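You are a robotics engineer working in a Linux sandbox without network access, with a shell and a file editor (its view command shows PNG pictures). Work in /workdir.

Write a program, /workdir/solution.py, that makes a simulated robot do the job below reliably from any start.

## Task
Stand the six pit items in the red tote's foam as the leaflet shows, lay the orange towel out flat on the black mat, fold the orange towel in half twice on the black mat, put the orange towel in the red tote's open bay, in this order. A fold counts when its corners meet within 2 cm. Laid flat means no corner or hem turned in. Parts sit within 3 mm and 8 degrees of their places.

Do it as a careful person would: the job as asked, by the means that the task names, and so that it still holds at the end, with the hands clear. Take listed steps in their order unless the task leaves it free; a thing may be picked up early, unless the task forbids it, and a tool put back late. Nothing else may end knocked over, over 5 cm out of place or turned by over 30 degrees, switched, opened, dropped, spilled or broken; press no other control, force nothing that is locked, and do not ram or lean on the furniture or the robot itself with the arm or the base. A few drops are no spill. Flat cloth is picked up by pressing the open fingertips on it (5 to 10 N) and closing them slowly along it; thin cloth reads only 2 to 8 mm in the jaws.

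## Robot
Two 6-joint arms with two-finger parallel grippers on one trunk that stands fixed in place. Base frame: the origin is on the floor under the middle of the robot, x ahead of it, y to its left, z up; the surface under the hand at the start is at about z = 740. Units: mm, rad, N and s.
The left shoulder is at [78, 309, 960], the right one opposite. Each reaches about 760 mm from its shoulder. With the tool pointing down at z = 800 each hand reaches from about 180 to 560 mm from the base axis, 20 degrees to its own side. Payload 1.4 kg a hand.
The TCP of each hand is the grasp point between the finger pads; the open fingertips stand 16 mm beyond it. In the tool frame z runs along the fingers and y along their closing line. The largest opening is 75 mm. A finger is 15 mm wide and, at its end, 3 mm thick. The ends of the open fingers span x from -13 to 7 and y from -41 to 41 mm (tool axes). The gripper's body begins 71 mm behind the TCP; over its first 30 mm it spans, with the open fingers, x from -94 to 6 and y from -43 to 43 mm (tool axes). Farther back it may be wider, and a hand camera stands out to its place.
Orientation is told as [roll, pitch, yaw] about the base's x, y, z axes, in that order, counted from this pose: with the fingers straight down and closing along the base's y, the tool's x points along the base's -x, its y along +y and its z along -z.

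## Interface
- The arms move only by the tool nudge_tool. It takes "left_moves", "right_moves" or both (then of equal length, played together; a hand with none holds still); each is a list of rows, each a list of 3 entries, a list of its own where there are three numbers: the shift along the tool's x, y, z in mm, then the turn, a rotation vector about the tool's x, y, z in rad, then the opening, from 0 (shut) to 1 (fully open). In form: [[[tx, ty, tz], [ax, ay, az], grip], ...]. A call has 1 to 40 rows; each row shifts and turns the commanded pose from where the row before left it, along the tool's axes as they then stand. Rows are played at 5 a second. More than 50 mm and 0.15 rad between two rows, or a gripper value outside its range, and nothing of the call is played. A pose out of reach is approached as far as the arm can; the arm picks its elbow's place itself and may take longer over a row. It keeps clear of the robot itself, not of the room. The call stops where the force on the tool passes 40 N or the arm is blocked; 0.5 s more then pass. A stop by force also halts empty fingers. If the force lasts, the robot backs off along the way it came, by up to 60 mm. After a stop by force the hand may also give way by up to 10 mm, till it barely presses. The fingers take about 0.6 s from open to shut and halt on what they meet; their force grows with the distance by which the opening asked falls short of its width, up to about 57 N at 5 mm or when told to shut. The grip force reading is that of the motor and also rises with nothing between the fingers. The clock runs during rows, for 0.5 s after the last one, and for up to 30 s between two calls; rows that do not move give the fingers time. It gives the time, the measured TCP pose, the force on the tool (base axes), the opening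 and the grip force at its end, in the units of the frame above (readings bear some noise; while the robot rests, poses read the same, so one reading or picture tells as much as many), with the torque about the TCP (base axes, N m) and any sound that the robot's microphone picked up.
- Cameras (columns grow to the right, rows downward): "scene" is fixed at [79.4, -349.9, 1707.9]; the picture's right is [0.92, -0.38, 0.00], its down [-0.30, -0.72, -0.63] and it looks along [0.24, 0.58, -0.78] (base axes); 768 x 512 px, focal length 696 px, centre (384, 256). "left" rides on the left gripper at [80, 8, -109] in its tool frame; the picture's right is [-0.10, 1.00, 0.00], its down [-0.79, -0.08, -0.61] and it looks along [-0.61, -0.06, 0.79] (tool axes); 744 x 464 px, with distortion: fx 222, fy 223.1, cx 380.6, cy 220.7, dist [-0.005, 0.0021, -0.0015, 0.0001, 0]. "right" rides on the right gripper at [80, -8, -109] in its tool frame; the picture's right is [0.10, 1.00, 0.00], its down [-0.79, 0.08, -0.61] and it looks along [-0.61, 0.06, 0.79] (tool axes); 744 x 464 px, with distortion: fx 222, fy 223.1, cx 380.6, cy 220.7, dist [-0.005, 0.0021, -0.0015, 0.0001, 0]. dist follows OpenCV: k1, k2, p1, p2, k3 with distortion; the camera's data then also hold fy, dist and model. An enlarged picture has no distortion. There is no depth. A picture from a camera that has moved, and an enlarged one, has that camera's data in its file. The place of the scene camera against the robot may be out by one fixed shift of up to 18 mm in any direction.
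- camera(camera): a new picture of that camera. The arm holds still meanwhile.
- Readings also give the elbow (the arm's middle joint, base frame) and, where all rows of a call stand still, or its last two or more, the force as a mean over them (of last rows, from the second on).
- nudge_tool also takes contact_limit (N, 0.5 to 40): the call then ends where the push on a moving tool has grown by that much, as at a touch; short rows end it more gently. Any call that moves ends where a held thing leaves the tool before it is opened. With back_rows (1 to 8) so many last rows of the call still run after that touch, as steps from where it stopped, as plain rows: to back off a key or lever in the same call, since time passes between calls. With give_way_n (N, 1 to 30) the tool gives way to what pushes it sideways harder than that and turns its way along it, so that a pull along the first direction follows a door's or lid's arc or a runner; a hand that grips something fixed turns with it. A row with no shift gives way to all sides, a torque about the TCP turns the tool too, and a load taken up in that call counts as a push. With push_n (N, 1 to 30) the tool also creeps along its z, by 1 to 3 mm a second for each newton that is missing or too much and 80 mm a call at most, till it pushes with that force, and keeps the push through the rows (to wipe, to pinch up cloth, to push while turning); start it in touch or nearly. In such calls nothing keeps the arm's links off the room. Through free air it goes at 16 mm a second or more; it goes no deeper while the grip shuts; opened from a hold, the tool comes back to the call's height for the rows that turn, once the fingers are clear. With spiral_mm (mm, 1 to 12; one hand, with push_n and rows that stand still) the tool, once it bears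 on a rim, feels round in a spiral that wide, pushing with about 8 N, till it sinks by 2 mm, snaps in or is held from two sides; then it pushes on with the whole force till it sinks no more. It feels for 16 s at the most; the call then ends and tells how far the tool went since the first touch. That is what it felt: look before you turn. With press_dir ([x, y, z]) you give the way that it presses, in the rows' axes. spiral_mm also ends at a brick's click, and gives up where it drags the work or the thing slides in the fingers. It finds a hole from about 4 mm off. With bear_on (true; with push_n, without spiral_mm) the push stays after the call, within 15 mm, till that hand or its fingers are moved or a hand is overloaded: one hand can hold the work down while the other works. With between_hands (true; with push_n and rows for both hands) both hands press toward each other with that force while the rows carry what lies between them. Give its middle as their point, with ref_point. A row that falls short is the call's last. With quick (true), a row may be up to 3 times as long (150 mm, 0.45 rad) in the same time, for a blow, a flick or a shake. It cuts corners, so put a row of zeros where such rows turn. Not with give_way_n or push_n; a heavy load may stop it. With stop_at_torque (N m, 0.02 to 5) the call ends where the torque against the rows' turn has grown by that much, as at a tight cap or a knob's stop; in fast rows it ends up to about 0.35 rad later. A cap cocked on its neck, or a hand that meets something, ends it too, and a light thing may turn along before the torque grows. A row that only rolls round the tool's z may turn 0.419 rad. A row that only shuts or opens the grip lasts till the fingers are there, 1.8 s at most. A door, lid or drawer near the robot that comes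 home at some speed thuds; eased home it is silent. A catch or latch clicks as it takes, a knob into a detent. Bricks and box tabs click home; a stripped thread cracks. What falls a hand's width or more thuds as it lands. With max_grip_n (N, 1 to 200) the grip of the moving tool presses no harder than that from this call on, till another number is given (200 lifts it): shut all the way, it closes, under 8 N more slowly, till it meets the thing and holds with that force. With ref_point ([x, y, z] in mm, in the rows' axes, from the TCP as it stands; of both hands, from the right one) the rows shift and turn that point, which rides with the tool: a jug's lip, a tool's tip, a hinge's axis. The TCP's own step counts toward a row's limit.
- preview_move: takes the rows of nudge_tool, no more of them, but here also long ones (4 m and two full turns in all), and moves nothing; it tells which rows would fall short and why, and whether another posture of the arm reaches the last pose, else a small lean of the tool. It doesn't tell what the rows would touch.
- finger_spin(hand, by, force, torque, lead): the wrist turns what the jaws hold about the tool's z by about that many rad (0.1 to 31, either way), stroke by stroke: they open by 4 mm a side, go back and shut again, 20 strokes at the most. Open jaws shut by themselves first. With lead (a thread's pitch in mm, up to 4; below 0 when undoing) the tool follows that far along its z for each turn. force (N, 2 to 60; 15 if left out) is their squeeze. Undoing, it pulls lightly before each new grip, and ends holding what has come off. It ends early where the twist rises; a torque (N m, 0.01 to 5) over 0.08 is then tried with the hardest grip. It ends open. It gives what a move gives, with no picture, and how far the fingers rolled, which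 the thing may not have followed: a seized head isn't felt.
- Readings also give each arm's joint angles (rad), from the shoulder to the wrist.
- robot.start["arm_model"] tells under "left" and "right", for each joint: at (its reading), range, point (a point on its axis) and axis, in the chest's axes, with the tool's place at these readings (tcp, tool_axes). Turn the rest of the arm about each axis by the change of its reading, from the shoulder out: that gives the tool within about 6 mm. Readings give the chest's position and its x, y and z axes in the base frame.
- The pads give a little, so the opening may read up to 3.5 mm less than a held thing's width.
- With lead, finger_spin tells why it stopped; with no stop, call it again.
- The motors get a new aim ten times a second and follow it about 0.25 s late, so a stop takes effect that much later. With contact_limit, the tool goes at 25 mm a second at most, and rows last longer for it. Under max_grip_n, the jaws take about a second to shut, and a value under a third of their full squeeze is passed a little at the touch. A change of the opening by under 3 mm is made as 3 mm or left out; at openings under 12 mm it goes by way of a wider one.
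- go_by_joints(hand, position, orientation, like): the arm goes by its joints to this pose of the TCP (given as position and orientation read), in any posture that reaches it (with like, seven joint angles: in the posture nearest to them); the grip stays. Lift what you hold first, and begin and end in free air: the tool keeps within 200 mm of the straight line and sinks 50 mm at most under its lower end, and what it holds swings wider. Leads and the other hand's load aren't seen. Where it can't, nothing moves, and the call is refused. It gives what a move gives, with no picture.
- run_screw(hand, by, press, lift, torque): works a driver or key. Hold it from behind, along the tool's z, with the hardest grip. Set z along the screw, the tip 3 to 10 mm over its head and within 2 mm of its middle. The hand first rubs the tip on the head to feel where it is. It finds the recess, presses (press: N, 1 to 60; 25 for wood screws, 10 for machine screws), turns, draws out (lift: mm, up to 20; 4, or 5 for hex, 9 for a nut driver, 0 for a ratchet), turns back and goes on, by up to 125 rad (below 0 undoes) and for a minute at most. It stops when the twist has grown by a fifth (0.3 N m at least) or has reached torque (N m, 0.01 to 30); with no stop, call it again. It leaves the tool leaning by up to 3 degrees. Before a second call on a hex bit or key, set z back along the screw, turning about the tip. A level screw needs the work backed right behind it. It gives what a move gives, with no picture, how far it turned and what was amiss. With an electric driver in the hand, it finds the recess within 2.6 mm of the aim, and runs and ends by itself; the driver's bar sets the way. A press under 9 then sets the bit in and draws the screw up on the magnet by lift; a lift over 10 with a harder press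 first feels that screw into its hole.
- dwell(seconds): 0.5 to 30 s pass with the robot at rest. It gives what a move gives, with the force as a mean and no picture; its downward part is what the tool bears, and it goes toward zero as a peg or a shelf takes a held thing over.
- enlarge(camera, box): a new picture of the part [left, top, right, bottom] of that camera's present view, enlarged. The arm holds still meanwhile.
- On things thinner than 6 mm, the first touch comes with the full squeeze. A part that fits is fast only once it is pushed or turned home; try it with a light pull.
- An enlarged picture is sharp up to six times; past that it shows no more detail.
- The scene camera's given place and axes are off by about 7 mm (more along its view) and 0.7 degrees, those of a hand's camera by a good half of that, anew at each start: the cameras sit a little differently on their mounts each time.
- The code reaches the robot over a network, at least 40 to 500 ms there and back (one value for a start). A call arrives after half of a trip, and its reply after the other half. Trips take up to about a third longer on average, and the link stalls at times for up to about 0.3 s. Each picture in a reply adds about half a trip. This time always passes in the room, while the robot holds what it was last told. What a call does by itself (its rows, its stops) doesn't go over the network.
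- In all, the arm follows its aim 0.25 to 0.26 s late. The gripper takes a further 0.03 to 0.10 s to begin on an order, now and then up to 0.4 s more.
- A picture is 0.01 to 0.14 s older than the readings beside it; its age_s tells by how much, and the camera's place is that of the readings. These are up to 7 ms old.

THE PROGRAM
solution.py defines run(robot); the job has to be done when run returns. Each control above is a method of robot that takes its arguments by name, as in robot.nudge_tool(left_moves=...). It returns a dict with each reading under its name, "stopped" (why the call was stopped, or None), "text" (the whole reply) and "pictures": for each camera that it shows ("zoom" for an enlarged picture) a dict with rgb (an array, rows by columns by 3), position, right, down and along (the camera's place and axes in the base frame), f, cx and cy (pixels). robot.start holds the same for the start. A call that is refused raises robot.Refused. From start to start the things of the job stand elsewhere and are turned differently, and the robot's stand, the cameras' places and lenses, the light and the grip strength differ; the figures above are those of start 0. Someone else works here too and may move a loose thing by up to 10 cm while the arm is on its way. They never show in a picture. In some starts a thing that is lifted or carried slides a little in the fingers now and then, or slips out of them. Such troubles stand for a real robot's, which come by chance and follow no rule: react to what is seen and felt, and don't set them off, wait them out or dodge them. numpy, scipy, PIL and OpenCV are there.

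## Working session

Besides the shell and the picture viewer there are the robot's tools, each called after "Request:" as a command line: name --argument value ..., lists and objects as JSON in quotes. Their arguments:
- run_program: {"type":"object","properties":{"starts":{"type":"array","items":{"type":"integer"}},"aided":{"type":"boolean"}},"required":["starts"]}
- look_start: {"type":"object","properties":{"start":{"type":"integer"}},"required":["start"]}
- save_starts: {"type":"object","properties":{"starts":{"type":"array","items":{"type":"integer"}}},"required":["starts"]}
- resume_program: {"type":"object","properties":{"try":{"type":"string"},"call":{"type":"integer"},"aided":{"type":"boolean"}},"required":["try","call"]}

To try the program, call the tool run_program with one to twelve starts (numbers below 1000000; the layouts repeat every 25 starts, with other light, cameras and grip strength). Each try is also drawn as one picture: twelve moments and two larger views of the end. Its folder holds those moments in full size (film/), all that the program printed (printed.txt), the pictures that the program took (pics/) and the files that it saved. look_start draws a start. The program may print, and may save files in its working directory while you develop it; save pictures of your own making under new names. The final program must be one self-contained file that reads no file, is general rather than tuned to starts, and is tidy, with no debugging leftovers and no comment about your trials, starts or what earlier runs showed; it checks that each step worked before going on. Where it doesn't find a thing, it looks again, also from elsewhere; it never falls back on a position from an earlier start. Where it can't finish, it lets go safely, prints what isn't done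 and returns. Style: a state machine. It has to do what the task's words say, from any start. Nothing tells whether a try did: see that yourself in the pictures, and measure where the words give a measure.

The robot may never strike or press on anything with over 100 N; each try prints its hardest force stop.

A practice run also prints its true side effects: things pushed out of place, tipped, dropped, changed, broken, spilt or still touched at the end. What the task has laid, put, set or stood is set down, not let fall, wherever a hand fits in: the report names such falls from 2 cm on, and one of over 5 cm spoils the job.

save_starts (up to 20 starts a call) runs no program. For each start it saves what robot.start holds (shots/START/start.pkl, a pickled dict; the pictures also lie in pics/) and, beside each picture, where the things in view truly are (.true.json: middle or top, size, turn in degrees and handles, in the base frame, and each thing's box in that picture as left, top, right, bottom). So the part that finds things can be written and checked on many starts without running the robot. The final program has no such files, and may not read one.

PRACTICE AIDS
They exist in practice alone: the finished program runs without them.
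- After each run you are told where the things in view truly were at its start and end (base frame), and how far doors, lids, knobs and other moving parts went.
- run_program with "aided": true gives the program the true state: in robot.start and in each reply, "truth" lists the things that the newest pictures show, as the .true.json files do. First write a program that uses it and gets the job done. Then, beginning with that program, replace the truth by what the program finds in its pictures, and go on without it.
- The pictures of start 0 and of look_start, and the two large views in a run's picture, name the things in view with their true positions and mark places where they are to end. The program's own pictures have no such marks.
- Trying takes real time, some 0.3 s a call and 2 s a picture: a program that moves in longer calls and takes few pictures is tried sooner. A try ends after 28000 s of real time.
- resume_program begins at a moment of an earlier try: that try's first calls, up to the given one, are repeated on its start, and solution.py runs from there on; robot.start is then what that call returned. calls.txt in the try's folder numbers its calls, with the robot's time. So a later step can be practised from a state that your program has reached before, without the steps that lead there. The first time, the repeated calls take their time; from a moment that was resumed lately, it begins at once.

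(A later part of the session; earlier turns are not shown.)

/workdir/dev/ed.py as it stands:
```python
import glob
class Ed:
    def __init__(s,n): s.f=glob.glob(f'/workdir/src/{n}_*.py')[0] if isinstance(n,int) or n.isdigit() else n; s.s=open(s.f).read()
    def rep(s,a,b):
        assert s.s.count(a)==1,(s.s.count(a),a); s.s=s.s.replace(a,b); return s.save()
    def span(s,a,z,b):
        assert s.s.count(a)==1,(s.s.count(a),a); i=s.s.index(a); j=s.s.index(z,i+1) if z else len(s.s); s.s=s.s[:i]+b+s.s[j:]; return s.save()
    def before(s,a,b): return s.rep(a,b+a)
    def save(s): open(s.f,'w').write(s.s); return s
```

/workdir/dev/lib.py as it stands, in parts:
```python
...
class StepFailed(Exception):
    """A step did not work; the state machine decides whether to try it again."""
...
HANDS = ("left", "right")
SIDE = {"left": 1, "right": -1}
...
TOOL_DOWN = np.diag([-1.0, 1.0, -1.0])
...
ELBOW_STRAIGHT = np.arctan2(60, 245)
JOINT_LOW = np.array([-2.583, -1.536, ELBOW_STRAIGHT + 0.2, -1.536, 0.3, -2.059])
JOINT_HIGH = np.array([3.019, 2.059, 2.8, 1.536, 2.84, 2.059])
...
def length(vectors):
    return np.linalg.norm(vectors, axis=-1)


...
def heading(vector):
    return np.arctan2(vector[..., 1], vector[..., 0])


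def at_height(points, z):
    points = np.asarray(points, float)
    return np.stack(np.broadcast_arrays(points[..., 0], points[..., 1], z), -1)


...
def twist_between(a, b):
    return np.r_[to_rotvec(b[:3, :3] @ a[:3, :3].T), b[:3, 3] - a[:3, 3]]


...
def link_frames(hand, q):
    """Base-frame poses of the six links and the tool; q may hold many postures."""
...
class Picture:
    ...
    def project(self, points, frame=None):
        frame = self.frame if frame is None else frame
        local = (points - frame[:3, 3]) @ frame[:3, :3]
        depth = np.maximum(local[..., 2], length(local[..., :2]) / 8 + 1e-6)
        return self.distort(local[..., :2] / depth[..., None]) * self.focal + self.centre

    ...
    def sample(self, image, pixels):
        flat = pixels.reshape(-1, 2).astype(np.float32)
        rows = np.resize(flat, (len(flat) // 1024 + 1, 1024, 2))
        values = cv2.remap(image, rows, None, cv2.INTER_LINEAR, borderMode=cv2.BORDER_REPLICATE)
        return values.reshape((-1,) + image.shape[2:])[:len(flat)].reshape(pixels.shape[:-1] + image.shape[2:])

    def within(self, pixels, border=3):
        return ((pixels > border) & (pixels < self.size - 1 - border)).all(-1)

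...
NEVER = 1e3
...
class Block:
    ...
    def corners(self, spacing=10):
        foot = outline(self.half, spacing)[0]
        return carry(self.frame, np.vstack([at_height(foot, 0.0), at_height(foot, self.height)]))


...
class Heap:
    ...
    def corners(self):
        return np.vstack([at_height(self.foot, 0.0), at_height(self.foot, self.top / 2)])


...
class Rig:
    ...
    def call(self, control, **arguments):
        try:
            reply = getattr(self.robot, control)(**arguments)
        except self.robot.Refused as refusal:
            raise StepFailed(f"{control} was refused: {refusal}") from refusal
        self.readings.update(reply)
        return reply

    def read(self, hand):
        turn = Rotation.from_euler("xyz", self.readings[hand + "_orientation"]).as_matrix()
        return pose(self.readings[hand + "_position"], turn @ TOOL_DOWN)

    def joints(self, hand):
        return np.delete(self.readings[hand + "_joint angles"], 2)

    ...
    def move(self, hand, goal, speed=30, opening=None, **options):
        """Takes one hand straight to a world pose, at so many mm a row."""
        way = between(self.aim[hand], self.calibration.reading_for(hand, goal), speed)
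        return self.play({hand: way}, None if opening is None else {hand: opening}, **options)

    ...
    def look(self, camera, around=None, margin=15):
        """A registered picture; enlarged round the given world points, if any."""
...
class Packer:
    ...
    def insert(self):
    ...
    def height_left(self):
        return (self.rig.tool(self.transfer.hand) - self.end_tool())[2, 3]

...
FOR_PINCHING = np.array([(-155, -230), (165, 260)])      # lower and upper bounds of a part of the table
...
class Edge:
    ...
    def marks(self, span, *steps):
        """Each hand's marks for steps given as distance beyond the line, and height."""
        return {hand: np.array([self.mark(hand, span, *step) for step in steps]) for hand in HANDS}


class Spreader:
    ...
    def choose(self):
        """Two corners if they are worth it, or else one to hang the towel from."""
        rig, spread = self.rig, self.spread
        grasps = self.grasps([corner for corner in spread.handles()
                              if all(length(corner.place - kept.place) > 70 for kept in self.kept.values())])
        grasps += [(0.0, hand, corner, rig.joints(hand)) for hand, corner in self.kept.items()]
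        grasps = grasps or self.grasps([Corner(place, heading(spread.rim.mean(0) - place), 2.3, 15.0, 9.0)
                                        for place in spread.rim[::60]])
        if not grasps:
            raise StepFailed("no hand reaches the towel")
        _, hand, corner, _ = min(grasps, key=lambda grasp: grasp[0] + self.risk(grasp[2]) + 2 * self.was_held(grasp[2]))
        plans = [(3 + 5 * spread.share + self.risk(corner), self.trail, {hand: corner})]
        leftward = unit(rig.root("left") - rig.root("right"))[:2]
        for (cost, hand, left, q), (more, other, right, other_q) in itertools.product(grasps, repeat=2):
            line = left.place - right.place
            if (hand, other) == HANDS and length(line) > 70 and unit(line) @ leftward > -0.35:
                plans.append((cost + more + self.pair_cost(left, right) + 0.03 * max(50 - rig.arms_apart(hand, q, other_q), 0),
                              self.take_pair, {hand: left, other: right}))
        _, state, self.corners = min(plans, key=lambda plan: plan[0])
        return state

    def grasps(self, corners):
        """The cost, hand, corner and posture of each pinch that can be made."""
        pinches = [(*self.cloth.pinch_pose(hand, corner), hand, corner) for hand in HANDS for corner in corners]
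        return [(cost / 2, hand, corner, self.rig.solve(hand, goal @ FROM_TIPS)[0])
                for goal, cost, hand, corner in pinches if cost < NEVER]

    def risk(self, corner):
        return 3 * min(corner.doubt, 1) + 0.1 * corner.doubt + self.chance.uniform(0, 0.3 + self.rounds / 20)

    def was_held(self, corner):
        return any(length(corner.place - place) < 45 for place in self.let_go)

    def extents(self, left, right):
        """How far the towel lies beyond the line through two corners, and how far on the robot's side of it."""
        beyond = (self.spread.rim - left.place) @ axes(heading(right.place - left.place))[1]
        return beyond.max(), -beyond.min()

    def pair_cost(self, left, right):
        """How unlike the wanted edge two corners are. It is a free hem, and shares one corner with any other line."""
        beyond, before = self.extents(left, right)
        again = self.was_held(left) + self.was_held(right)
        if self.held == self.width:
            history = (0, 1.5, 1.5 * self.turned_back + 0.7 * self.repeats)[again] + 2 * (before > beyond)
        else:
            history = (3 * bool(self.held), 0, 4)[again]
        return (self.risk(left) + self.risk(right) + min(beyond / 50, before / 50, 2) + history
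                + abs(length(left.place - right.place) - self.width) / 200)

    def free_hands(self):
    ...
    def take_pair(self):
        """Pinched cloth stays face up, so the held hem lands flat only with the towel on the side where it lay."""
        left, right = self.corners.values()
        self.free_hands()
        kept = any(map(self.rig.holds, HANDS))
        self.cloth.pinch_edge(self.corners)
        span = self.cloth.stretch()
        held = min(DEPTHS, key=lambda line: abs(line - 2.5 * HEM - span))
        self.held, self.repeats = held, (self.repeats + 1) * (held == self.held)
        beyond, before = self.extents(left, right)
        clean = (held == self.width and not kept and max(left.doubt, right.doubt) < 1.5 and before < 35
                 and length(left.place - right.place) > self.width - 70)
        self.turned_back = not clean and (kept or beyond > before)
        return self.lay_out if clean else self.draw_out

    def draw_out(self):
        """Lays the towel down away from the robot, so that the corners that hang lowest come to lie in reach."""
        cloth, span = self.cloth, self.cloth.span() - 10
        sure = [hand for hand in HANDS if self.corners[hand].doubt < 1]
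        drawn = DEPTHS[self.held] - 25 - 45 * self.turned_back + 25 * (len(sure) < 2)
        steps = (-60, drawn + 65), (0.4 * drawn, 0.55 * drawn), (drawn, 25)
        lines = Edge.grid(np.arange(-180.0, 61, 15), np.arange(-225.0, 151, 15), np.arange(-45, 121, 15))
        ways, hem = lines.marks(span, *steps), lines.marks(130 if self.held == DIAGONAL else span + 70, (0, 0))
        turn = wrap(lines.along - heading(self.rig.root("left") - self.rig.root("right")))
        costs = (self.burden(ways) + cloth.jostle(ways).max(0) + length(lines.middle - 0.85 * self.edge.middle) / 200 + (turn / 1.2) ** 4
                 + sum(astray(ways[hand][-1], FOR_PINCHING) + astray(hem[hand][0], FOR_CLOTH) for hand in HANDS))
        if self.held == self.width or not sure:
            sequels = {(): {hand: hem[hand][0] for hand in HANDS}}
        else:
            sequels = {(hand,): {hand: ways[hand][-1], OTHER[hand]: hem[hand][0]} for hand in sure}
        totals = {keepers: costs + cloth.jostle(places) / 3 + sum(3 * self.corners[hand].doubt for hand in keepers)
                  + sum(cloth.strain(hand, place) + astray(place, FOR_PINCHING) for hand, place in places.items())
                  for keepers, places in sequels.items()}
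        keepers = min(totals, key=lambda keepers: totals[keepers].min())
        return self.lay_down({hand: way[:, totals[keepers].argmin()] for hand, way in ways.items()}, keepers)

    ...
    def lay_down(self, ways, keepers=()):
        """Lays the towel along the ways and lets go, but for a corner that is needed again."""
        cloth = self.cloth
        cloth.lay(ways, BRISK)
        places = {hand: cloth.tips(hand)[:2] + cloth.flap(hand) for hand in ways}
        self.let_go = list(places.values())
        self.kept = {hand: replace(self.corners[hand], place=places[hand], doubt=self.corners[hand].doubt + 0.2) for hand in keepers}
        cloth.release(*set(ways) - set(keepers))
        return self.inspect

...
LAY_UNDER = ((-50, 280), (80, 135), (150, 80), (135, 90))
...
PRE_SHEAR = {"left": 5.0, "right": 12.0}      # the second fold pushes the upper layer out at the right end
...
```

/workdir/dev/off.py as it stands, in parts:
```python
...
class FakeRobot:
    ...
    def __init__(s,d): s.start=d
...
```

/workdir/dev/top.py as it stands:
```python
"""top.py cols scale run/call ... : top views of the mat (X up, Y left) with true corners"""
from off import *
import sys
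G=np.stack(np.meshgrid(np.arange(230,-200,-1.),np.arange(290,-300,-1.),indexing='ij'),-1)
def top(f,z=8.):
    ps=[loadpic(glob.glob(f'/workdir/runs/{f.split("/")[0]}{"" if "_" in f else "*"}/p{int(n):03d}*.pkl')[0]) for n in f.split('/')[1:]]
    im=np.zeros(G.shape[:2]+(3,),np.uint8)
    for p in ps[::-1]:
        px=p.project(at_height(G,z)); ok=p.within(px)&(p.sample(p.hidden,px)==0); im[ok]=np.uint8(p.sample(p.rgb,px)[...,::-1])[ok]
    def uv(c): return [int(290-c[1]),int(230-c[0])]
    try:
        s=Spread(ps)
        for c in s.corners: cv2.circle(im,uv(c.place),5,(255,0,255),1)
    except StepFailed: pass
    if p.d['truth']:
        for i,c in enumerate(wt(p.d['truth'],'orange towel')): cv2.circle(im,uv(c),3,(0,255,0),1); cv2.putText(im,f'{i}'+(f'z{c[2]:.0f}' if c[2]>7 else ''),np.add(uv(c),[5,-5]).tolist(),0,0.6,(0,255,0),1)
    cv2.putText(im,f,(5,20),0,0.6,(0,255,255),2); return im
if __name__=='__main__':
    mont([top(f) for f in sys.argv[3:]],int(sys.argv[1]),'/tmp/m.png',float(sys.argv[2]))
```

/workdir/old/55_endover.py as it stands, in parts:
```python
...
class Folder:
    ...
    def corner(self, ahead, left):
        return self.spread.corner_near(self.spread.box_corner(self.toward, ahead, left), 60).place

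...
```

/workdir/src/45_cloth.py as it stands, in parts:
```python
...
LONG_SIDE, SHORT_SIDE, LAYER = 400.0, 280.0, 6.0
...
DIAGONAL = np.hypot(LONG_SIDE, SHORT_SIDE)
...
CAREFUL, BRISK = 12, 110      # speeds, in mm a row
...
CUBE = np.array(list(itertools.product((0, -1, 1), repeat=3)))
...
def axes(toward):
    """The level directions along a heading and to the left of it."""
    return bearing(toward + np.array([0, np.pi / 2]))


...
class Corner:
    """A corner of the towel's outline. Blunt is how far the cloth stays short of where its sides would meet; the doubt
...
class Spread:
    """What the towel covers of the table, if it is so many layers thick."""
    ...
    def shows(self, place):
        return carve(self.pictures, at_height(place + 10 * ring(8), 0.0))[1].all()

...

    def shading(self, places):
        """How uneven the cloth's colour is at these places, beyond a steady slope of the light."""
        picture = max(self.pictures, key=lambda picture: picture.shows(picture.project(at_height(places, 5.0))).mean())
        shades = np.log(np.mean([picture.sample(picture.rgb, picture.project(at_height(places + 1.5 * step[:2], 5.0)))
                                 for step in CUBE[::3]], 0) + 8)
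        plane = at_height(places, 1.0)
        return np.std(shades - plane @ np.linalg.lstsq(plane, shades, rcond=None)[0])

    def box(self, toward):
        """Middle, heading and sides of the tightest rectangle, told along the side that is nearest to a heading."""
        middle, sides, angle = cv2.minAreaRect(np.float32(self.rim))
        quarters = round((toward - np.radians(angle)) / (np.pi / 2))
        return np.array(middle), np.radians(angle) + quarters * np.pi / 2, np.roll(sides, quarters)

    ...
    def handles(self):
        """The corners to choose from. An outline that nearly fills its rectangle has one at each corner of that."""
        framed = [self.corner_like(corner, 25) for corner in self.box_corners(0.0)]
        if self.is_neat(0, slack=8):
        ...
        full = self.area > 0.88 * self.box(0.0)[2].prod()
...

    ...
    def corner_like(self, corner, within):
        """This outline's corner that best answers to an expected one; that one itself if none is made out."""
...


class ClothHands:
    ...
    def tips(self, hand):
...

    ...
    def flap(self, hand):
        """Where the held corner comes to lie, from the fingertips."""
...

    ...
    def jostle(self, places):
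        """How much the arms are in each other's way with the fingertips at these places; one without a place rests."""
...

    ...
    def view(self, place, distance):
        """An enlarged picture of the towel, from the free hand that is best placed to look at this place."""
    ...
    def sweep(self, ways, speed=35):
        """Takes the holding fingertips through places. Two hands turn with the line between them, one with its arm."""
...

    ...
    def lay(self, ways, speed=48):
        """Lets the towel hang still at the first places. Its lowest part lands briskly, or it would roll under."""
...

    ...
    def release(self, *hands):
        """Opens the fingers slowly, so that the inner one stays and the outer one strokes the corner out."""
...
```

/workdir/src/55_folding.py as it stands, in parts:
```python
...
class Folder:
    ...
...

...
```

```bash
cd /workdir/dev; cat > e_.py <<'EOF'
from ed import Ed
e=Ed(45)
e.rep("1.2 * (1 - lean * np.cos(azimuth - corner.inward))","1.2 * (1 - (lean + 0.15) * np.cos(azimuth - corner.inward))")
e.rep("SMOOTH_OUT = ((3, 0, 12), (8, 0, 24), (13, 0, 36), (18, 1, 48), (20, 12, 48), (20, 30, 48))",
      "SMOOTH_OUT = ((0, 0, 8), (0, 0, 14), (4, 0, 22), (10, 0, 30), (17, 0, 39), (24, 1, 48), (27, 12, 48), (27, 30, 48))")
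e.rep("def __init__(self, pictures, layers=1):","def __init__(self, pictures, layers=1, least_area=2000):")
e.rep("if self.area < 2000:","if self.area < least_area:")
e.rep("            spread = Spread([self.rig.look(hand)])\n","            spread = Spread([self.rig.look(hand)], least_area=200)\n")
e=Ed(55)
e.span('''    def find_mates(self):''','''    def bring_down''','''    def over_mate(self, hand, mate, short, z):
        """Where the fingertips are when their corner is so far short of a lower one, with the hem just not taut."""
        return at_height(mate.place + [short - self.cloth.flap(hand)[0], PRE_SHEAR - SIDE[hand] * self.inset], z)

    def find_mates(self):
        """Brings the held corners back step by step, till each hand's camera has had the lower corner in view."""
        rig, cloth = self.rig, self.cloth
        self.mates, ways = {}, {}
        for _ in range(7):
            for hand in HANDS:
                place = cloth.wanted[hand][:2, 3] + cloth.flap(hand)
                place[0] = max([place[0] - 75] + [mate.place[0] - 25 for mate in self.mates.values()])
                guess = self.mates.get(hand) or Corner(place, -SIDE[hand] * np.pi / 4)
                mate = Spread([rig.look(hand)]).corner_like(guess, 30 if hand in self.mates else 70)
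                ways[hand] = [np.maximum(self.over_mate(hand, mate, 40, 62.0), [*FOR_PINCHING[0], 0])]
                if mate is not guess:
                    self.mates[hand] = mate
            cloth.sweep(ways, CAREFUL)
            if len(self.mates) == 2:
                return self.bring_down
        raise StepFailed("the lower corners are not in sight")

''')
e.rep('''            last = cloth.sweep({hand: [at_height(mate.place - cloth.flap(hand) + [short, PRE_SHEAR[hand]], z)]
                                for hand, mate in self.mates.items()}, CAREFUL)
''','''            last = cloth.sweep({hand: [self.over_mate(hand, mate, short, z)] for hand, mate in self.mates.items()}, CAREFUL)
''')
e.rep('''PRE_SHEAR = {"left": 5.0, "right": 12.0} ''','''PRE_SHEAR = 7.0 ''')
e.rep('''        self.cloth.lay(self.line.marks(span, *LAY_UNDER), BRISK)
''','''        self.cloth.lay(self.line.marks(span, *LAY_UNDER), BRISK)
        self.inset = (LONG_SIDE - 4 - self.cloth.span()) / 2
''')
e.rep("self.line = self.hand = self.grip","self.inset = self.hand = self.grip")
e.rep('''        self.line = lines[costs.argmin()]
        self.cloth.lay(self.line.marks(span, *LAY_UNDER), BRISK)
''','''        self.cloth.lay(lines[costs.argmin()].marks(span, *LAY_UNDER), BRISK)
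''')
e.rep("LAND = ((55, 70), (25, 48), (0, 33))","LAND = ((55, 70), (25, 48), (0, 35))")
EOF
python3 e_.py; grep -n "self.line" ../src/*.py *.py | head; cat rounds.py; cat t_rel.py; cat t_land.py; cat off.py
```

```text
e_.py:38:e.rep('''        self.cloth.lay(self.line.marks(span, *LAY_UNDER), BRISK)
e_.py:39:''','''        self.cloth.lay(self.line.marks(span, *LAY_UNDER), BRISK)
e_.py:42:e.rep("self.line = self.hand = self.grip","self.inset = self.hand = self.grip")
e_.py:43:e.rep('''        self.line = lines[costs.argmin()]
e_.py:44:        self.cloth.lay(self.line.marks(span, *LAY_UNDER), BRISK)
lib.py:2524:        self.spread = self.place = self.toward = self.line = self.hand = self.grip = self.mates = self.mate = None
lib.py:2550:        self.line = lines[costs.argmin()]
lib.py:2551:        self.cloth.lay(self.line.marks(span, *LAY_UNDER), BRISK)
from top import *
import re
num=lambda s:np.array([float(x) for x in re.findall(r'-?\d+\.?\d*',s)])
def rounds(pat):
    out=[]
    for f in sorted(glob.glob(f'/workdir/runs/{pat}/log.txt')):
        run=f.split('/')[-2]; on=False; cur=None; prev=None
        for l in open(f):
            if l.startswith('STATE inspect'): cams=[]; on=True
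            m=re.match(r'\s*\[(\d+)\] enlarge',l)
            if m and on: cams.append(m[1])
            if l.startswith('  BOX') and on:
                on=False; cur=dict(run=run,cams=cams,share=float(l.split()[1]),pinches=[],span=0,acts=[],prev=cur,box=l); out.append(cur)
                if cur['prev']: cur['prev']['next']=cur
            if cur is None or on: continue
            if l.startswith('TOWEL  ') and 'true' not in cur: cur['true']=num(l)[:12].reshape(4,3)
            if l.startswith('  PINCH'): cur['pinches'].append((l.split()[1],num(l)[:2]))
            if l.startswith('  SPAN'): cur['span']=num(l)[0]
            if l.startswith('STATE'): cur['acts'].append(l.split()[1])
    return out
def pics(r): return [loadpic(glob.glob(f'/workdir/runs/{r["run"]}/p{int(n):03d}*.pkl')[0]) for n in r['cams']]
from off import *
import re
# hand path (world, TCP) during bring_down and carry_over
for run in sys.argv[1:]:
    L=open(f'/workdir/runs/{run}/log.txt').read().split('\n'); st=None; base=None; off={}
    for l in L:
        if l.startswith('STATE'):
            st=l.split()[1]
            if st in('bring_down','carry_over'): print('==',run,l[:40]); last={}
        if 'GAP' in l: print(l[:100])
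        m=re.match(r'\s*\[(\d+)\] (\w+)',l)
        if not m: continue
        if m[2]=='nudge_tool':
            out=[]
            for h,n,p,F,w in re.findall(r'([lr])x(\d+) p(\[.*?\]) F(\[.*?\]) w(\S+)',l):
                off[h+'p']=np.array(eval(p))
                if st in('bring_down','carry_over') and h in off: out.append(f'{h}x{n} {(carry(base,off[h+"p"][None])[0]+off[h]).round()} w{w}')
            if out: print(m[1],*out)
        if m[2]=='camera' and st in('find_mates','bring_down','carry_over','take_end'):
            f=glob.glob(f'/workdir/runs/{run}/p{int(m[1]):03d}*.pkl')
            if f:
                d=pickle.load(open(f[0],'rb')); base=d['base']; h=d['camera']
                if h!='scene':
                    T=d['tools'][h]@inverse(FROM_TIPS); off[h[0]]=T[:3,3]-carry(base,off[h[0]+'p'][None])[0]
                    if st in('bring_down','carry_over'): print('   ',m[1],h,'z',T[:3,2].round(2),'y',T[:3,1].round(2),[c.round().astype(int).tolist() for c in wt(d['truth'],'orange towel') if length(c-T[:3,3])<130])
import re,glob,numpy as np,sys
num=lambda s:np.array([float(x) for x in re.findall(r'-?\d+\.?\d*',s)])
rows=[]
for f in sorted(glob.glob('../runs/08[1-9]*/log.txt')+glob.glob('../runs/09*/log.txt')):
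    if len(sys.argv)>1 and not f[8:11]>=sys.argv[1]: continue
    st=lay=box=None; span=0
    for i,l in enumerate(open(f)):
        if l.startswith('  SPAN'): span=num(l)[0]
        if l.startswith('TOWEL stretched'): st=num(l)[:12].reshape(4,3); lay=None
        if l.startswith('STATE'):
            s=l.split()[1]
            if s in('draw_out','lay_out'): kind=s; call=l.split('call')[1].split()[0]
            if s in('recover','trail'): st=None
        if l.startswith('  LAY') and st is not None: lay=num(l).reshape(-1,3)
        if l.startswith('  BOX'): box=l
        if l.startswith('TOWEL  ') and st is not None and lay is not None and len(lay)==6:
            end=num(l)[:12].reshape(4,3); o=np.argsort(st[:,2]); top=st[o[2:]]
            d=top[1,:2]-top[0,:2]; d*=np.sign(d@[-1,1.5]); d/=np.linalg.norm(d); n=np.array([d[1],-d[0]])*(1 if kind=='draw_out' else -1)
            cs=[num(c) for c in re.findall(r'\((.*?)T\)',box)]
            for k in o[:2]:
                ok=any(np.linalg.norm(c[:2]-end[k,:2])<12 and c[2]<3 for c in cs)
                rows.append((lay[0,2]-(410-st[k,2]),(st[k,:2]-[-40,0])@n,abs((st[k,:2]-[-40,0])@d)-span/2,ok,f[8:-8],call,kind,span,410-st[k,2],top[:,2].min(),num(l)[12]))
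            st=None
R=[r for r in rows if r[9]>340]
for r in sorted(R):
    if not r[3]: print('clear %4d curl %4d out %4d'%r[:3],*r[4:])
for lo,hi in((-200,0),(0,25),(25,50),(50,75),(75,100),(100,140),(140,400)):
    print(lo,hi,*['%d/%d'%(sum(r[3] for r in x),len(x)) for x in ([r for r in R if lo<=r[0]<hi and a<=r[1]<b] for a,b in((-300,-30),(-30,0),(0,30),(30,300)))])
import pickle,json,glob,time,sys
from lib import *
from mont import mont
np.set_printoptions(suppress=True,linewidth=200)
def wt(T,name):
    m=T['black mat']; W=inverse(flat_pose(m['top'][0],m['top'][1],np.radians(m['yaw']+90),742.)); t=T[name]
    if 'own_corners' in t: return carry(W,np.array(t['own_corners']))
    c=carry(W,np.array([t['centre']]))[0]; return flat_pose(c[0],c[1],np.radians(t['yaw']-m['yaw']-90),t['foot_top_z'][0]-742)
class FakeRobot:
    Refused=ValueError
    def __init__(s,d): s.start=d
def start(s):
    import os
    fn=f'/tmp/st{s}.pkl'
    d=pickle.load(open(f'/workdir/shots/{s}/start.pkl','rb')); T={}
    for f in glob.glob(f'/workdir/shots/{s}/pics/*.true.json'):
        for t in json.load(open(f))['things']: T[t['name']]=t
    rig=Rig(FakeRobot(d)); pics=[Picture(d['pictures'][c],c) for c in('scene','left','right')]
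    if os.path.exists(fn):
        rig.calibration,X=pickle.load(open(fn,'rb'))
        for p,x in zip(pics,X): p.frame,p.hidden,p.locked=x
        return rig,pics,T
    rig.calibrate(pics)
    pickle.dump((rig.calibration,[(p.frame,p.hidden,p.locked) for p in pics]),open(fn,'wb'))
    return rig,pics,T
def loadpic(f):
    d=pickle.load(open(f,'rb'))
    p=Picture(dict(rgb=cv2.imdecode(d['rgb'],1),f=d['focal'][0],fy=d['focal'][1],cx=d['centre'][0]+.5,cy=d['centre'][1]+.5,dist=d['dist'],right=[1,0,0],down=[0,1,0],along=[0,0,1],position=[0,0,0]),d['camera'])
    p.frame=d['frame']; p.hidden=cv2.imdecode(d['hidden'],0); p.locked=d['locked']; p.d=d; p.orange=towel_pixels(p); p.covered=cv2.imdecode(d['covered'],0) if 'covered' in d else cv2.dilate(p.hidden,np.ones((9,9)))
    add_bleached(p); return p
def bgr(p): return np.ascontiguousarray(p.rgb[...,::-1].astype(np.uint8))
def rig_at(f):
    """offline rig at a saved picture: run/call"""
    run,n=f.split('/'); p=loadpic(glob.glob(f'/workdir/runs/{run}/p{int(n):03d}*.pkl')[0]); d=p.d; r={}
    for h in HANDS:
        T=inverse(d['base'])@d['tools'][h]; q=solve_joints(h,T)[0]
        r[h+'_position']=T[:3,3]; r[h+'_orientation']=Rotation.from_matrix(T[:3,:3]@TOOL_DOWN).as_euler('xyz'); r[h+'_gripper_width']=d['widths'][h]; r[h+'_joint angles']=np.insert(q,2,0)
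    rig=Rig(FakeRobot(r)); rig.calibration=Calibration((0,0,0)); rig.calibration.first_stand=d['base']; rig.calibration.move_tote([*d['tote'][:2,3],heading(d['tote'][:,0])])
    return rig,p
def seat_all(rig,names=None):
    P=Packer(rig)
    for n in names or ITEMS: P.note(ITEMS[n],rig.pocket(ITEMS[n])); rig.filled.add(n)
    return P
```

```bash
cd /workdir; cat src/10_arm.py | head -190; cat dev/build.py
```

```text
# ---------------------------------------------------------------- poses and the arms' geometry

HANDS = ("left", "right")
SIDE = {"left": 1, "right": -1}
OTHER = {"left": "right", "right": "left"}
FULL_OPENING = 75.0
FINGERTIP = 16.0
UP = np.array([0.0, 0.0, 1.0])
TOOL_DOWN = np.diag([-1.0, 1.0, -1.0])
UPPER_ARM, FOREARM, WRIST_LINK = 264.0, np.array([-60.0, 0.0, 245.0]), 74.0
WRIST_TO_TCP = np.array([44.0, 0.0, 166.3])
ELBOW_STRAIGHT = np.arctan2(60, 245)
JOINT_LOW = np.array([-2.583, -1.536, ELBOW_STRAIGHT + 0.2, -1.536, 0.3, -2.059])
JOINT_HIGH = np.array([3.019, 2.059, 2.8, 1.536, 2.84, 2.059])
JOINT_STIFFNESS = np.array([80.0, 80, 80, 10, 10, 10])      # N m for each rad


def turn_about(axis, angle):
    """Rotation matrices about one coordinate axis; the angle may be an array."""
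    angle = np.asarray(angle, float)
    i, j = (axis + 1) % 3, (axis + 2) % 3
    turn = np.zeros(angle.shape + (3, 3))
    turn[..., axis, axis] = 1
    turn[..., i, i] = turn[..., j, j] = np.cos(angle)
    turn[..., j, i] = np.sin(angle)
    turn[..., i, j] = -np.sin(angle)
    return turn


def from_rotvec(vector):
    return Rotation.from_rotvec(vector).as_matrix()


def to_rotvec(matrix):
    return Rotation.from_matrix(matrix).as_rotvec()


def wrap(angle):
    return (angle + np.pi) % (2 * np.pi) - np.pi


def length(vectors):
    return np.linalg.norm(vectors, axis=-1)


def unit(vectors):
    return vectors / (np.linalg.norm(vectors, axis=-1, keepdims=True) + 1e-9)


def heading(vector):
    return np.arctan2(vector[..., 1], vector[..., 0])


def at_height(points, z):
    points = np.asarray(points, float)
    return np.stack(np.broadcast_arrays(points[..., 0], points[..., 1], z), -1)


def pose(place, turn=np.eye(3)):
    """4x4 poses from places and rotation matrices, broadcast against each other."""
    place = np.asarray(place, float)
    out = np.zeros(np.broadcast_shapes(place.shape[:-1], turn.shape[:-2]) + (4, 4))
    out[..., :3, :3], out[..., :3, 3], out[..., 3, 3] = turn, place, 1
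    return out


def flat_pose(x, y, yaw, z=0.0):
    return pose(np.stack(np.broadcast_arrays(x, y, z), -1), turn_about(2, yaw))


def inverse(frame):
    return np.linalg.inv(frame)


def carry(frame, points):
    """Points (rows) given in a frame, or in each of many frames, told outside it."""
    return points @ np.swapaxes(frame[..., :3, :3], -1, -2) + frame[..., None, :3, 3]


def shifted(frame, by):
    return pose(frame[..., :3, 3] + by, frame[..., :3, :3])


def twisted(frame, twist):
    """The frame turned about its own origin by twist[:3] and shifted by twist[3:6]."""
    return pose(frame[:3, 3] + twist[3:6], from_rotvec(twist[:3]) @ frame[:3, :3])


def twist_between(a, b):
    return np.r_[to_rotvec(b[:3, :3] @ a[:3, :3].T), b[:3, 3] - a[:3, 3]]


def tool_turn(azimuth, lean, roll=0.0):
    """Fingers down with the camera behind them, leaning out toward the azimuth, then rolled."""
    return turn_about(2, azimuth) @ turn_about(1, -np.asarray(lean)) @ TOOL_DOWN @ turn_about(2, roll)


def arm_root(hand):
    return np.array([60.0, 300.0 * SIDE[hand], 960.0])


def link_frames(hand, q):
    """Base-frame poses of the six links and the tool; q may hold many postures."""
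    s = SIDE[hand]
    q = np.moveaxis(q, -1, 0)
    steps = [pose(arm_root(hand), turn_about(2, -s * q[0])),
             pose([20, 0, 0], turn_about(1, q[1])),
             pose([0, 0, UPPER_ARM], turn_about(1, q[2])),
             pose(FOREARM, turn_about(1, q[3])),
             pose([0, 0, WRIST_LINK], turn_about(0, s * (np.pi / 2 - q[4]))),
             pose([0, 0, 0], turn_about(2, -s * q[5])),
             pose(WRIST_TO_TCP)]
    return list(itertools.accumulate(steps, np.matmul))


def solve_joints(hand, tool):
    """Joint angles for base-frame tool poses, and how far they stay from the joints' ends."""
    s = SIDE[hand]
    wrist = tool[..., :3, 3] - tool[..., :3, :3] @ WRIST_TO_TCP - arm_root(hand)
    azimuth = heading(wrist)
    turn = turn_about(2, -azimuth) @ tool[..., :3, :3]
    pitch = np.arctan2(turn[..., 0, 2], turn[..., 2, 2])
    out = length(wrist[..., :2]) - 20 - WRIST_LINK * np.sin(pitch)
    up = wrist[..., 2] - WRIST_LINK * np.cos(pitch)
    fore = length(FOREARM)
    cosine = (out ** 2 + up ** 2 - UPPER_ARM ** 2 - fore ** 2) / (2 * UPPER_ARM * fore)
    bend = np.arccos(np.clip(cosine, -1, 1))
    shoulder = np.arctan2(out, up) - np.arctan2(fore * np.sin(bend), UPPER_ARM + fore * np.cos(bend))
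    elbow = bend + ELBOW_STRAIGHT
    q = np.stack([-s * azimuth, shoulder, elbow, wrap(pitch - shoulder - elbow),
                  np.pi / 2 + s * np.arcsin(np.clip(turn[..., 1, 2], -1, 1)),
                  -s * np.arctan2(turn[..., 1, 0], turn[..., 1, 1])], -1)
    margin = np.minimum(q - JOINT_LOW, JOINT_HIGH - q).min(-1) - np.maximum(cosine - 1, 0)
    return q, np.minimum(margin, shoulder_gap(hand, tool) / 100)


def pressing_aims(hand, tool, forces):
    """Base-frame aims at which the soft joints press the fingertips straight down where they are."""
    q = solve_joints(hand, tool)[0]
    heights = carry(link_frames(hand, q + 1e-3 * np.eye(7, 6))[6], FINGERTIP * UP[None])[:, 0, 2]
    return link_frames(hand, q - np.outer(forces, heights[:6] - heights[6]) / JOINT_STIFFNESS)[6]


def shoulder_gap(hand, tool):
    """The room between the hand's camera and its own shoulder, for base-frame tool poses."""
    return length((carry(tool, np.array([[88.0, 0, -120]]))[..., 0, :] - arm_root(hand))[..., :2]) - 62


def camera_mount(hand):
    s = SIDE[hand]
    return pose([80.1, 7.8 * s, -109.4], turn_about(2, np.pi / 2 + 0.0974 * s) @ turn_about(0, -0.6589))


# Sections of a finger: tool z, x of its front, x of its back, thickness.
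FINGER_SECTIONS = [(16, 3.5, -6.3, 1.5), (11, 6.5, -11, 2), (0, 6.5, -21, 4), (-15, 6.5, -35, 6.6),
                   (-30, 6.5, -49, 13), (-46, 6.5, -62, 20), (-66, 6.5, -72, 24)]
BODY_CORNERS = np.array([*itertools.product(np.linspace(6, -94, 6), np.linspace(-45, 45, 5), [-68]),
                         *itertools.product((6, -44, -94), (-45, 0, 45), [-101])])
HAND_BALLS = np.array([(-44, 0, -125, 36), (-44, 0, -170, 40), (88, 0, -120, 20), (50, 0, -140, 12),
                       (15, 0, -140, 12)], float)


def finger_points(opening, side):
    return np.array([(x, side * (opening / 2 + y), z) for z, front, back, thick in FINGER_SECTIONS
                     for x in (front, (front + back) / 2, back) for y in (0, thick)])


def hand_balls(opening):
    """Points and radii, in the tool frame, that stand for the gripper and its camera."""
    points = np.vstack([finger_points(opening, 1), finger_points(opening, -1), BODY_CORNERS])
    return np.vstack([points, HAND_BALLS[:, :3]]), np.r_[np.clip(-points[:, 2] / 14, 0, 5), HAND_BALLS[:, 3] + 5]


def arm_balls(hand, q):
    """Base-frame points and radii that stand for the arm from its shoulder to its wrist."""
    frames = link_frames(hand, q)
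    share = np.linspace(0, 1, 6)[:, None]
    points = np.concatenate([carry(frames[1], share * [0, 0, UPPER_ARM]),
                             carry(frames[2], share * [0, 0, FOREARM[2]] + [FOREARM[0], 0, 0]),
                             carry(frames[3], np.array([(-45.0, 0, 30), (-60.0, 0, WRIST_LINK)]))], -2)
    return points, np.full(points.shape[-2], 45.0)
import glob,sys,symtable,builtins,ast,re
parts=[open(f).read().rstrip()+'\n' for f in sorted(glob.glob('/workdir/src/*.py'))]
code='\n\n'.join(parts)
open('/workdir/dev/lib.py','w').write(code)
def check(code):
    top=symtable.symtable(code,'s','exec')
    known={s.get_name() for s in top.get_symbols() if s.is_assigned() or s.is_imported() or s.is_namespace()}|set(dir(builtins))
    def walk(t):
        for s in t.get_symbols():
            if s.is_referenced() and (s.is_global() or t is top) and s.get_name() not in known|{'self'}: print('UNDEFINED',s.get_name(),'in',t.get_name())
        for c in t.get_children(): walk(c)
    walk(top)
    tree=ast.parse(code)
    defined=set(re.findall(r'def (\w+)',code))|set(re.findall(r'^    (\w+)(?:, (?:\w+))* ?[:=]',code,re.M))
    for n in ast.walk(tree):
        if isinstance(n,ast.Attribute) and isinstance(n.ctx,ast.Store): defined.add(n.attr)
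    for n in ast.walk(tree):
        if isinstance(n,ast.Attribute) and n.attr not in defined:
            v=n.value; nm=v.id if isinstance(v,ast.Name) else v.attr if isinstance(v,ast.Attribute) else None
            if nm in('self','rig','picture','calibration','item','transfer','cloth'): print('NO ATTR',nm,n.attr,n.lineno)
if len(sys.argv)>1:
    if sys.argv[1]!='final':
        code+='\n\n'+open('/workdir/dev/harness.py').read()+''.join('\n\n'+open(f).read() for f in sys.argv[1:])
    open('/workdir/solution.py','w').write(code)
    compile(code,'solution.py','exec')
check(code)
```

```bash
cd /workdir/dev; cat ../src/00_head.py; cat > e_.py <<'EOF'
from ed import Ed
e=Ed(30)
e.rep('''        count = max(len(way) for way in aims.values())
        for first in range(0, count, 40):
            moves, reached = {}, dict(self.aim)
''','''        count, reached, strayed = max(len(way) for way in aims.values()), dict(self.aim), set()
        for first in range(0, count, 40):
            moves = {}
''')
e.rep('''                self.aim[hand] = reached[hand]
                if reply["stopped"] or f"{hand} hand out of reach" in reply["text"] or "push_n" in options:
                    self.aim[hand] = self.read(hand)
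                    self.pressed.add(hand)
''','''                if reply["stopped"] or f"{hand} hand out of reach" in reply["text"] or "push_n" in options:
                    strayed.add(hand)
                self.aim[hand] = self.read(hand) if hand in strayed else reached[hand]
            self.pressed |= strayed
''')
e.rep('''        behind = twist_between(self.aim[hand], self.read(hand))
''','''        if self.joints(hand)[2] < ELBOW_STRAIGHT:
            self.bend_elbow(hand)
        behind = twist_between(self.aim[hand], self.read(hand))
''')
e.before('''    def move(self, hand, goal''','''    def bend_elbow(self, hand):
        """An elbow that has gone past straight has to come back by its joints."""
        q = self.joints(hand)
        q = np.clip(q + (0.6 - q[2]) * np.array([0, -0.6, 1, -0.4, 0, 0]), JOINT_LOW + 0.05, JOINT_HIGH - 0.05)
        tool = link_frames(hand, q)[6]
        with suppress(StepFailed):
            self.call("go_by_joints", hand=hand, position=tool[:3, 3].tolist(), like=np.insert(q, 2, 0).tolist(),
                      orientation=Rotation.from_matrix(tool[:3, :3] @ TOOL_DOWN).as_euler("xyz").tolist())
        self.pressed.add(hand)

''')
e.rep("for force in (limit, limit / 2, limit / 2):","for force in [limit] + [limit / 2] * 7:")
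Ed('00').rep("from dataclasses","from contextlib import suppress\nfrom dataclasses")
e=Ed(40)
e.rep("        for attempt in range(4):\n            if rig.pose_costs","        for attempt in range(5):\n            if rig.pose_costs")
e.rep("if 3.5 < self.height_left() < (NEVER if attempt else 7):","if self.height_left() > 3.5 and attempt >= 2:")
e.rep("if self.height_left() < 7:","if self.height_left() < (7 if attempt >= 2 else 3.5):")
EOF
python3 e_.py; cat harness.py | head -80; grep -n "\[36[0-9]\]" ../runs/084_start120/log.txt | cut -c1-260 | head -12
```

```text
"""Packs the pit kit: six items into the tote's foam, then the towel, flattened and folded twice.

Lengths are in mm, angles in rad. The world frame lies on the middle of the mat's top: x across the
mat toward the leaflet, y along it away from the tote, z up. The readings of the arms are off by
degrees, so every picture is matched against the mat's red line, the tote and the fingers, and a
Kalman filter learns from this where the hands and cameras truly are.
"""
import itertools
from collections import Counter
from dataclasses import dataclass, replace

import cv2
import numpy as np
from scipy.ndimage import gaussian_filter1d, maximum_filter1d
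from scipy.spatial.transform import Rotation


class StepFailed(Exception):
    """A step did not work; the state machine decides whether to try it again."""
import sys, os, time, pickle, traceback, io
class Spy:
    def __init__(s, robot):
        s.r = robot; s.start = robot.start; s.Refused = robot.Refused; s.n = 0; s.truth = {}; s.t0=time.time(); s.rig=None
        s.upd(robot.start); s.log=open('log.txt','w',buffering=1)
    def upd(s, r):
        for t in r.get('truth') or []: s.truth[t['name']] = t
    def __getattr__(s, name):
        def f(**k):
            t = time.time(); r = getattr(s.r, name)(**k); s.n += 1; s.upd(r)
            o = f'  [{s.n}] {name} '
            for h in ('left','right'):
                if h+'_moves' in k and name=='nudge_tool':
                    o += f"{h[0]}x{len(k[h+'_moves'])} p{r[h+'_position']} F{r[h+'_wrist_force']} w{r[h+'_gripper_width']} g{r[h+'_grip_force']} "
            o += ' '.join(f'{a}={b}' for a, b in k.items() if not a.endswith('_moves'))
            extra=[l for l in r['text'].split('\n') if not l.startswith(('left_','right_','time_s','chest','taken','enlarged','head pan')) and 'joints allow' not in l and 'stops so far' not in l and l!=r['stopped']]
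            s.log.write(o + f" t={r.get('time_s')} real={time.time()-t:.1f} {r['stopped'] or ''} {extra or ''}\n")
            return r
        return f
SPY=None
def dbg(*a): SPY.log.write(' '.join(str(np.round(x,2) if isinstance(x,(np.ndarray,float)) else x) for x in a)+'\n')
def keep(name,obj): pickle.dump(obj,open(name+'.pkl','wb'))
def picdump(p): return dict(camera=p.camera,rgb=p.rgb.astype(np.uint8),focal=p.focal,centre=p.centre,dist=p.dist,frame=p.frame,hidden=p.hidden,locked=p.locked)
def wtruth(name):
    if name not in SPY.truth or 'black mat' not in SPY.truth: return None
    m=SPY.truth['black mat']; W=inverse(flat_pose(m['top'][0],m['top'][1],np.radians(m['yaw']+90),742.)); t=SPY.truth[name]
    if 'own_corners' in t: return carry(W,np.array(t['own_corners'])).round(), t['lies_open']
    return carry(W,np.array([t['centre']]))[0].round(1), t['yaw']-m['yaw']-90, t['tilt']
_see=Calibration.see_station
def _see2(self,p,*a,**k):
    f=_see(self,p,*a,**k)
    if SPY and SPY.n: dbg(f'     fix {p.camera} {f.matched} {f.share:.2f} d',np.degrees(f.change[:3]).round(1),f.change[3:6].round(1),'sd',np.sqrt(np.diag(f.cov))[3:6].round(1),'tote',self['tote'].round(2))
    return f
Calibration.see_station=_see2
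_reg=Rig.register
def _reg2(self,p,*a,**k):
    _reg(self,p,*a,**k)
    d=picdump(p); d['covered']=cv2.imencode('.png',p.covered)[1]; d['truth']=dict(SPY.truth); d['base']=self.calibration.base
    d['tools']={h:self.tool(h) for h in HANDS}; d['widths']={h:self.width(h) for h in HANDS}; d['tote']=self.calibration.tote
    d['rgb']=cv2.imencode('.png',d['rgb'])[1]; d['hidden']=cv2.imencode('.png',d['hidden'])[1]
    keep(f'p{SPY.n:03d}_{p.camera}',d)
    return p
Rig.register=_reg2
_init=Rig.__init__
def _init2(self,robot): _init(self,robot); SPY.rig=self
Rig.__init__=_init2
def harness(fn):
    def run(robot):
        global SPY
        np.set_printoptions(suppress=True,linewidth=200)
        SPY = Spy(robot); out=sys.stdout; sys.stdout=SPY.log
        try: fn(SPY)
        except Exception: SPY.log.write(traceback.format_exc()); out.write(traceback.format_exc()[-200:])
        sys.stdout=out; [print(l.strip()[:150]) for l in open('log.txt') if l.startswith(('Setback','Not done','The pit'))]; print('real %.0f s'%(time.time()-SPY.t0))
    return run
754:  [360] nudge_tool rx18 p[477.9, -49.8, 1213.3] F[1.7, 1.3, 1.4] w3.3 g51.0 quick=False t=563.4 real=14.1  
755:  [361] dwell seconds=1.0 t=565.0 real=3.2  
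756:  [362] nudge_tool rx5 p[554.7, -213.1, 1090.2] F[-2.2, -0.9, -2.0] w3.3 g51.4 quick=True t=567.2 real=5.8 stopped in row 5 (right hand): the arm was blocked; the commanded pose is now the measured one ['stops so far: 1', 'stopped in row 5 (right hand): th
760:  [363] nudge_tool rx15 p[554.8, -213.1, 1090.1] F[-2.6, -0.6, -2.7] w3.3 g51.0 quick=False t=568.1 real=2.3  ['right hand out of reach, approached as far as the arm can: row 1 (row 1: joint 3, 4 at its end (1 is at the shoulder); short by 33.0 mm and 0.07
761:  [364] nudge_tool rx40 p[554.8, -213.1, 1090.1] F[-2.6, -0.8, -3.2] w3.3 g51.4 contact_limit=9 t=568.9 real=2.2  ['right hand out of reach, approached as far as the arm can: row 1 (row 1: joint 3, 4 at its end (1 is at the shoulder); short by 5.0 mm and 0
765:  [365] nudge_tool rx15 p[554.8, -213.1, 1090.1] F[-2.6, -0.3, -2.2] w3.3 g50.7 quick=False t=569.9 real=2.3  ['right hand out of reach, approached as far as the arm can: row 1 (row 1: joint 3, 4 at its end (1 is at the shoulder); short by 33.0 mm and 0.07
766:  [366] nudge_tool rx40 p[554.8, -213.1, 1090.0] F[-1.3, 0.0, -2.7] w3.3 g50.8 contact_limit=9 t=570.7 real=2.3  ['right hand out of reach, approached as far as the arm can: row 1 (row 1: joint 3, 4 at its end (1 is at the shoulder); short by 5.0 mm and 0.
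770:  [367] nudge_tool rx15 p[554.8, -213.1, 1090.0] F[-1.8, 0.2, -2.1] w3.3 g51.3 quick=False t=571.8 real=2.1  ['right hand out of reach, approached as far as the arm can: row 1 (row 1: joint 3, 4 at its end (1 is at the shoulder); short by 34.0 mm and 0.07 
771:  [368] nudge_tool rx40 p[554.8, -213.1, 1089.9] F[-2.2, 0.2, -2.5] w3.3 g50.9 contact_limit=9 t=572.6 real=2.2  ['right hand out of reach, approached as far as the arm can: row 1 (row 1: joint 3, 4 at its end (1 is at the shoulder); short by 5.0 mm and 0.
775:  [369] nudge_tool rx15 p[554.8, -213.1, 1089.9] F[-1.9, -0.3, -1.9] w3.3 g51.2 quick=False t=573.7 real=3.5  ['right hand out of reach, approached as far as the arm can: row 1 (row 1: joint 3, 4 at its end (1 is at the shoulder); short by 32.0 mm and 0.07
```

```bash
cd /workdir/dev; cat > e_.py <<'EOF'
from ed import Ed
e=Ed(45)
e.span('''    def shading(self, places):''','''    def box(self''','''    def best_view(self, points):
        return max(self.pictures, key=lambda picture: picture.shows(picture.project(points)).mean())

    def shading(self, places):
        """How uneven the cloth's colour is at these places, beyond a steady slope of the light."""
        picture = self.best_view(at_height(places, 5.0))
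        shades = np.log(np.mean([picture.sample(picture.rgb, picture.project(at_height(places + 1.5 * step[:2], 5.0)))
                                 for step in CUBE[::3]], 0) + 8)
        plane = at_height(places, 1.0)
        return np.std(shades - plane @ np.linalg.lstsq(plane, shades, rcond=None)[0])

    def hem_share(self, a, b):
        """For how much of the way between two corners one edge of the cloth runs along uncovered."""
        aside = np.arange(-28, 29)[:, None] * axes(heading(b.place - a.place))[1]
        strip = at_height(np.linspace(a.place, b.place, 100)[8:-8, None] + aside, 9.0)
        picture = self.best_view(strip)
        pixels = picture.project(strip)
        slopes = length(gaussian_filter1d(np.log(picture.sample(picture.rgb, pixels) + 8), 0.9, axis=1, order=1))
        edges = np.where(picture.within(pixels) & (picture.sample(picture.covered, pixels) == 0),
                         np.interp(slopes / (np.median(slopes) + 1e-6), (2, 5), (0, 1)), 0.9)
        merit = off_corner = -NEVER * (length(aside) > 14)
        for row in edges:
            merit = maximum_filter1d(merit, 3) + row
        return (merit + off_corner).max() / len(edges)

''')
e=Ed(50)
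e.rep('''        grasps = self.grasps([corner for corner in spread.handles()
''','''        grasps = self.grasps([self.recognised(corner) for corner in spread.handles()
''')
e.span('''    def was_held(self''','''    def extents''','''    def was_held(self, corner):
        return any(length(corner.place - each.place) < 45 for each in self.let_go)

    def recognised(self, corner):
        """A corner that has just been let go is hardly more in doubt than when it was taken."""
        doubts = [each.doubt for each in self.let_go if length(corner.place - each.place) < 35]
        return replace(corner, doubt=min([corner.doubt, *doubts]))

''')
e.rep('''        return (self.risk(left) + self.risk(right) + min(beyond / 50, before / 50, 2) + history
                + abs(length(left.place - right.place) - self.width) / 200)
''','''        covered = np.interp(self.spread.hem_share(left, right), (0.77, 0.97), (2.8, 0))
        misfit = abs(length(left.place - right.place) - self.width + 15)
        return self.risk(left) + self.risk(right) + history + max(covered, min(misfit / 60, 2)) + misfit / 600
''')
e.rep('''        kept = any(map(self.rig.holds, HANDS))
''','''        kept = any(map(self.rig.holds, HANDS))
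        face_up = not kept or self.held == DIAGONAL
''')
e.rep('''        clean = (held == self.width and not kept and max(left.doubt, right.doubt) < 1.5 and before < 35
                 and length(left.place - right.place) > self.width - 70)
''','''        free = before < 35 or before < beyond and self.spread.hem_share(left, right) > 0.9
        clean = (held == self.width and face_up and free and max(left.doubt, right.doubt) < 1.5
                 and length(left.place - right.place) > self.width - 70)
''')
e.rep("costs + cloth.jostle(places) / 3 + sum(3 * self.corners[hand].doubt","costs + cloth.jostle(places) + sum(1.5 * self.corners[hand].doubt")
e.span('''        places = {hand: cloth.tips(hand)[:2] + cloth.flap(hand) for hand in ways}''','''        cloth.release(*set''','''        laid = {hand: replace(corner, place=cloth.tips(hand)[:2] + cloth.flap(hand), doubt=corner.doubt + 0.25)
                for hand, corner in self.corners.items()}
        self.let_go, self.kept = list(laid.values()), {hand: laid[hand] for hand in keepers}
''')
EOF
python3 e_.py; python3 build.py; cat t_sm.py; cat top.py; cat e15.py e13.py
```

```text
from off import *
import glob
rig,p=rig_at('081_start93/343'); F=Folder(rig); C=F.cloth
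p.orange=towel_pixels(p)
s=Spread([p]); print(s.share,s.is_neat(0),s.handles())
rig,p=rig_at('083_start107/192'); p.orange=towel_pixels(p); s=Spread([p]); print(s.share,s.is_neat(0),len(s.handles()))
F=Folder(rig); C=F.cloth; F.begin(); F.spreader.spread=s; print(F.spreader.choose())
C.poise=lambda *a:0
n=[0]
def play(aims,op=None,**k):
    n[0]+=1; print(len(aims['left']),op and np.round(op['left'])); rig.readings['left_gripper_width']=[0,30,4][n[0]]
    return 'the held thing left the tool' if n[0]==1 else None
rig.play=play
print(C.pinch_at('left',np.eye(4)))
"""top.py cols scale run/call ... : top views of the mat (X up, Y left) with true corners"""
from off import *
import sys
G=np.stack(np.meshgrid(np.arange(230,-200,-1.),np.arange(290,-300,-1.),indexing='ij'),-1)
def top(f,z=8.):
    ps=[loadpic(glob.glob(f'/workdir/runs/{f.split("/")[0]}{"" if "_" in f else "*"}/p{int(n):03d}*.pkl')[0]) for n in f.split('/')[1:]]
    im=np.zeros(G.shape[:2]+(3,),np.uint8)
    for p in ps[::-1]:
        px=p.project(at_height(G,z)); ok=p.within(px)&(p.sample(p.hidden,px)==0); im[ok]=np.uint8(p.sample(p.rgb,px)[...,::-1])[ok]
    def uv(c): return [int(290-c[1]),int(230-c[0])]
    try:
        s=Spread(ps)
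        for c in s.corners: cv2.circle(im,uv(c.place),5,(255,0,255),1)
    except StepFailed: pass
    if p.d['truth']:
        for i,c in enumerate(wt(p.d['truth'],'orange towel')): cv2.circle(im,uv(c),3,(0,255,0),1); cv2.putText(im,f'{i}'+(f'z{c[2]:.0f}' if c[2]>7 else ''),np.add(uv(c),[5,-5]).tolist(),0,0.6,(0,255,0),1)
    cv2.putText(im,f,(5,20),0,0.6,(0,255,255),2); return im
if __name__=='__main__':
    mont([top(f) for f in sys.argv[3:]],int(sys.argv[1]),'/tmp/m.png',float(sys.argv[2]))
@harness
def run(robot):
    F=Folder(prep(robot)); F.spreader.then=None; run_states(F,2); print(F.undone())
LIMIT=1100
_play=Rig.play
def play2(s,aims,openings=None,**o):
    if o.get('max_grip_n')==200 and SPLIT:
        (h,way),=aims.items(); op=openings[h]; C=ClothHands(s); a=int(np.argmax(op<52))-1; b=int(np.argmax(op<=0))+1
        for i,j in ((0,a-3),(a-3,a+1),(a+1,b),(b,len(way))):
            r=_play(s,{h:way[i:j]},{h:op[i:j]},**o)
            dbg('    press',C.tips(h).round(1),'F',s.readings[h+'_wrist_force'],'T',s.readings[h+'_torque'],'dq',((solve_joints(h,s.aim[h])[0]-s.joints(h))*1000).round())
        return r
    return _play(s,aims,openings,**o)
Rig.play=play2
SPLIT=0; VERB=0
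_wrapc(ClothHands,'sweep',lambda s,r,*a,**k:(s.rig.snapshot('scene'),tw(f'{s.tips("left").round()} {s.tips("right").round()} bend {np.degrees(s.bend["left"]).round()}')))
@harness
def run(robot):
    NEAT_CUT[0]=45
    F=Folder(prep(robot)); run_states(F,1); print(F.undone())
_wrapc(ClothHands,'release',before=lambda s,*a:(s.rig.snapshot('scene'),tw(f'RELEASE call {SPY.n} {s.tips("left").round()} {s.tips("right").round()}')))
```

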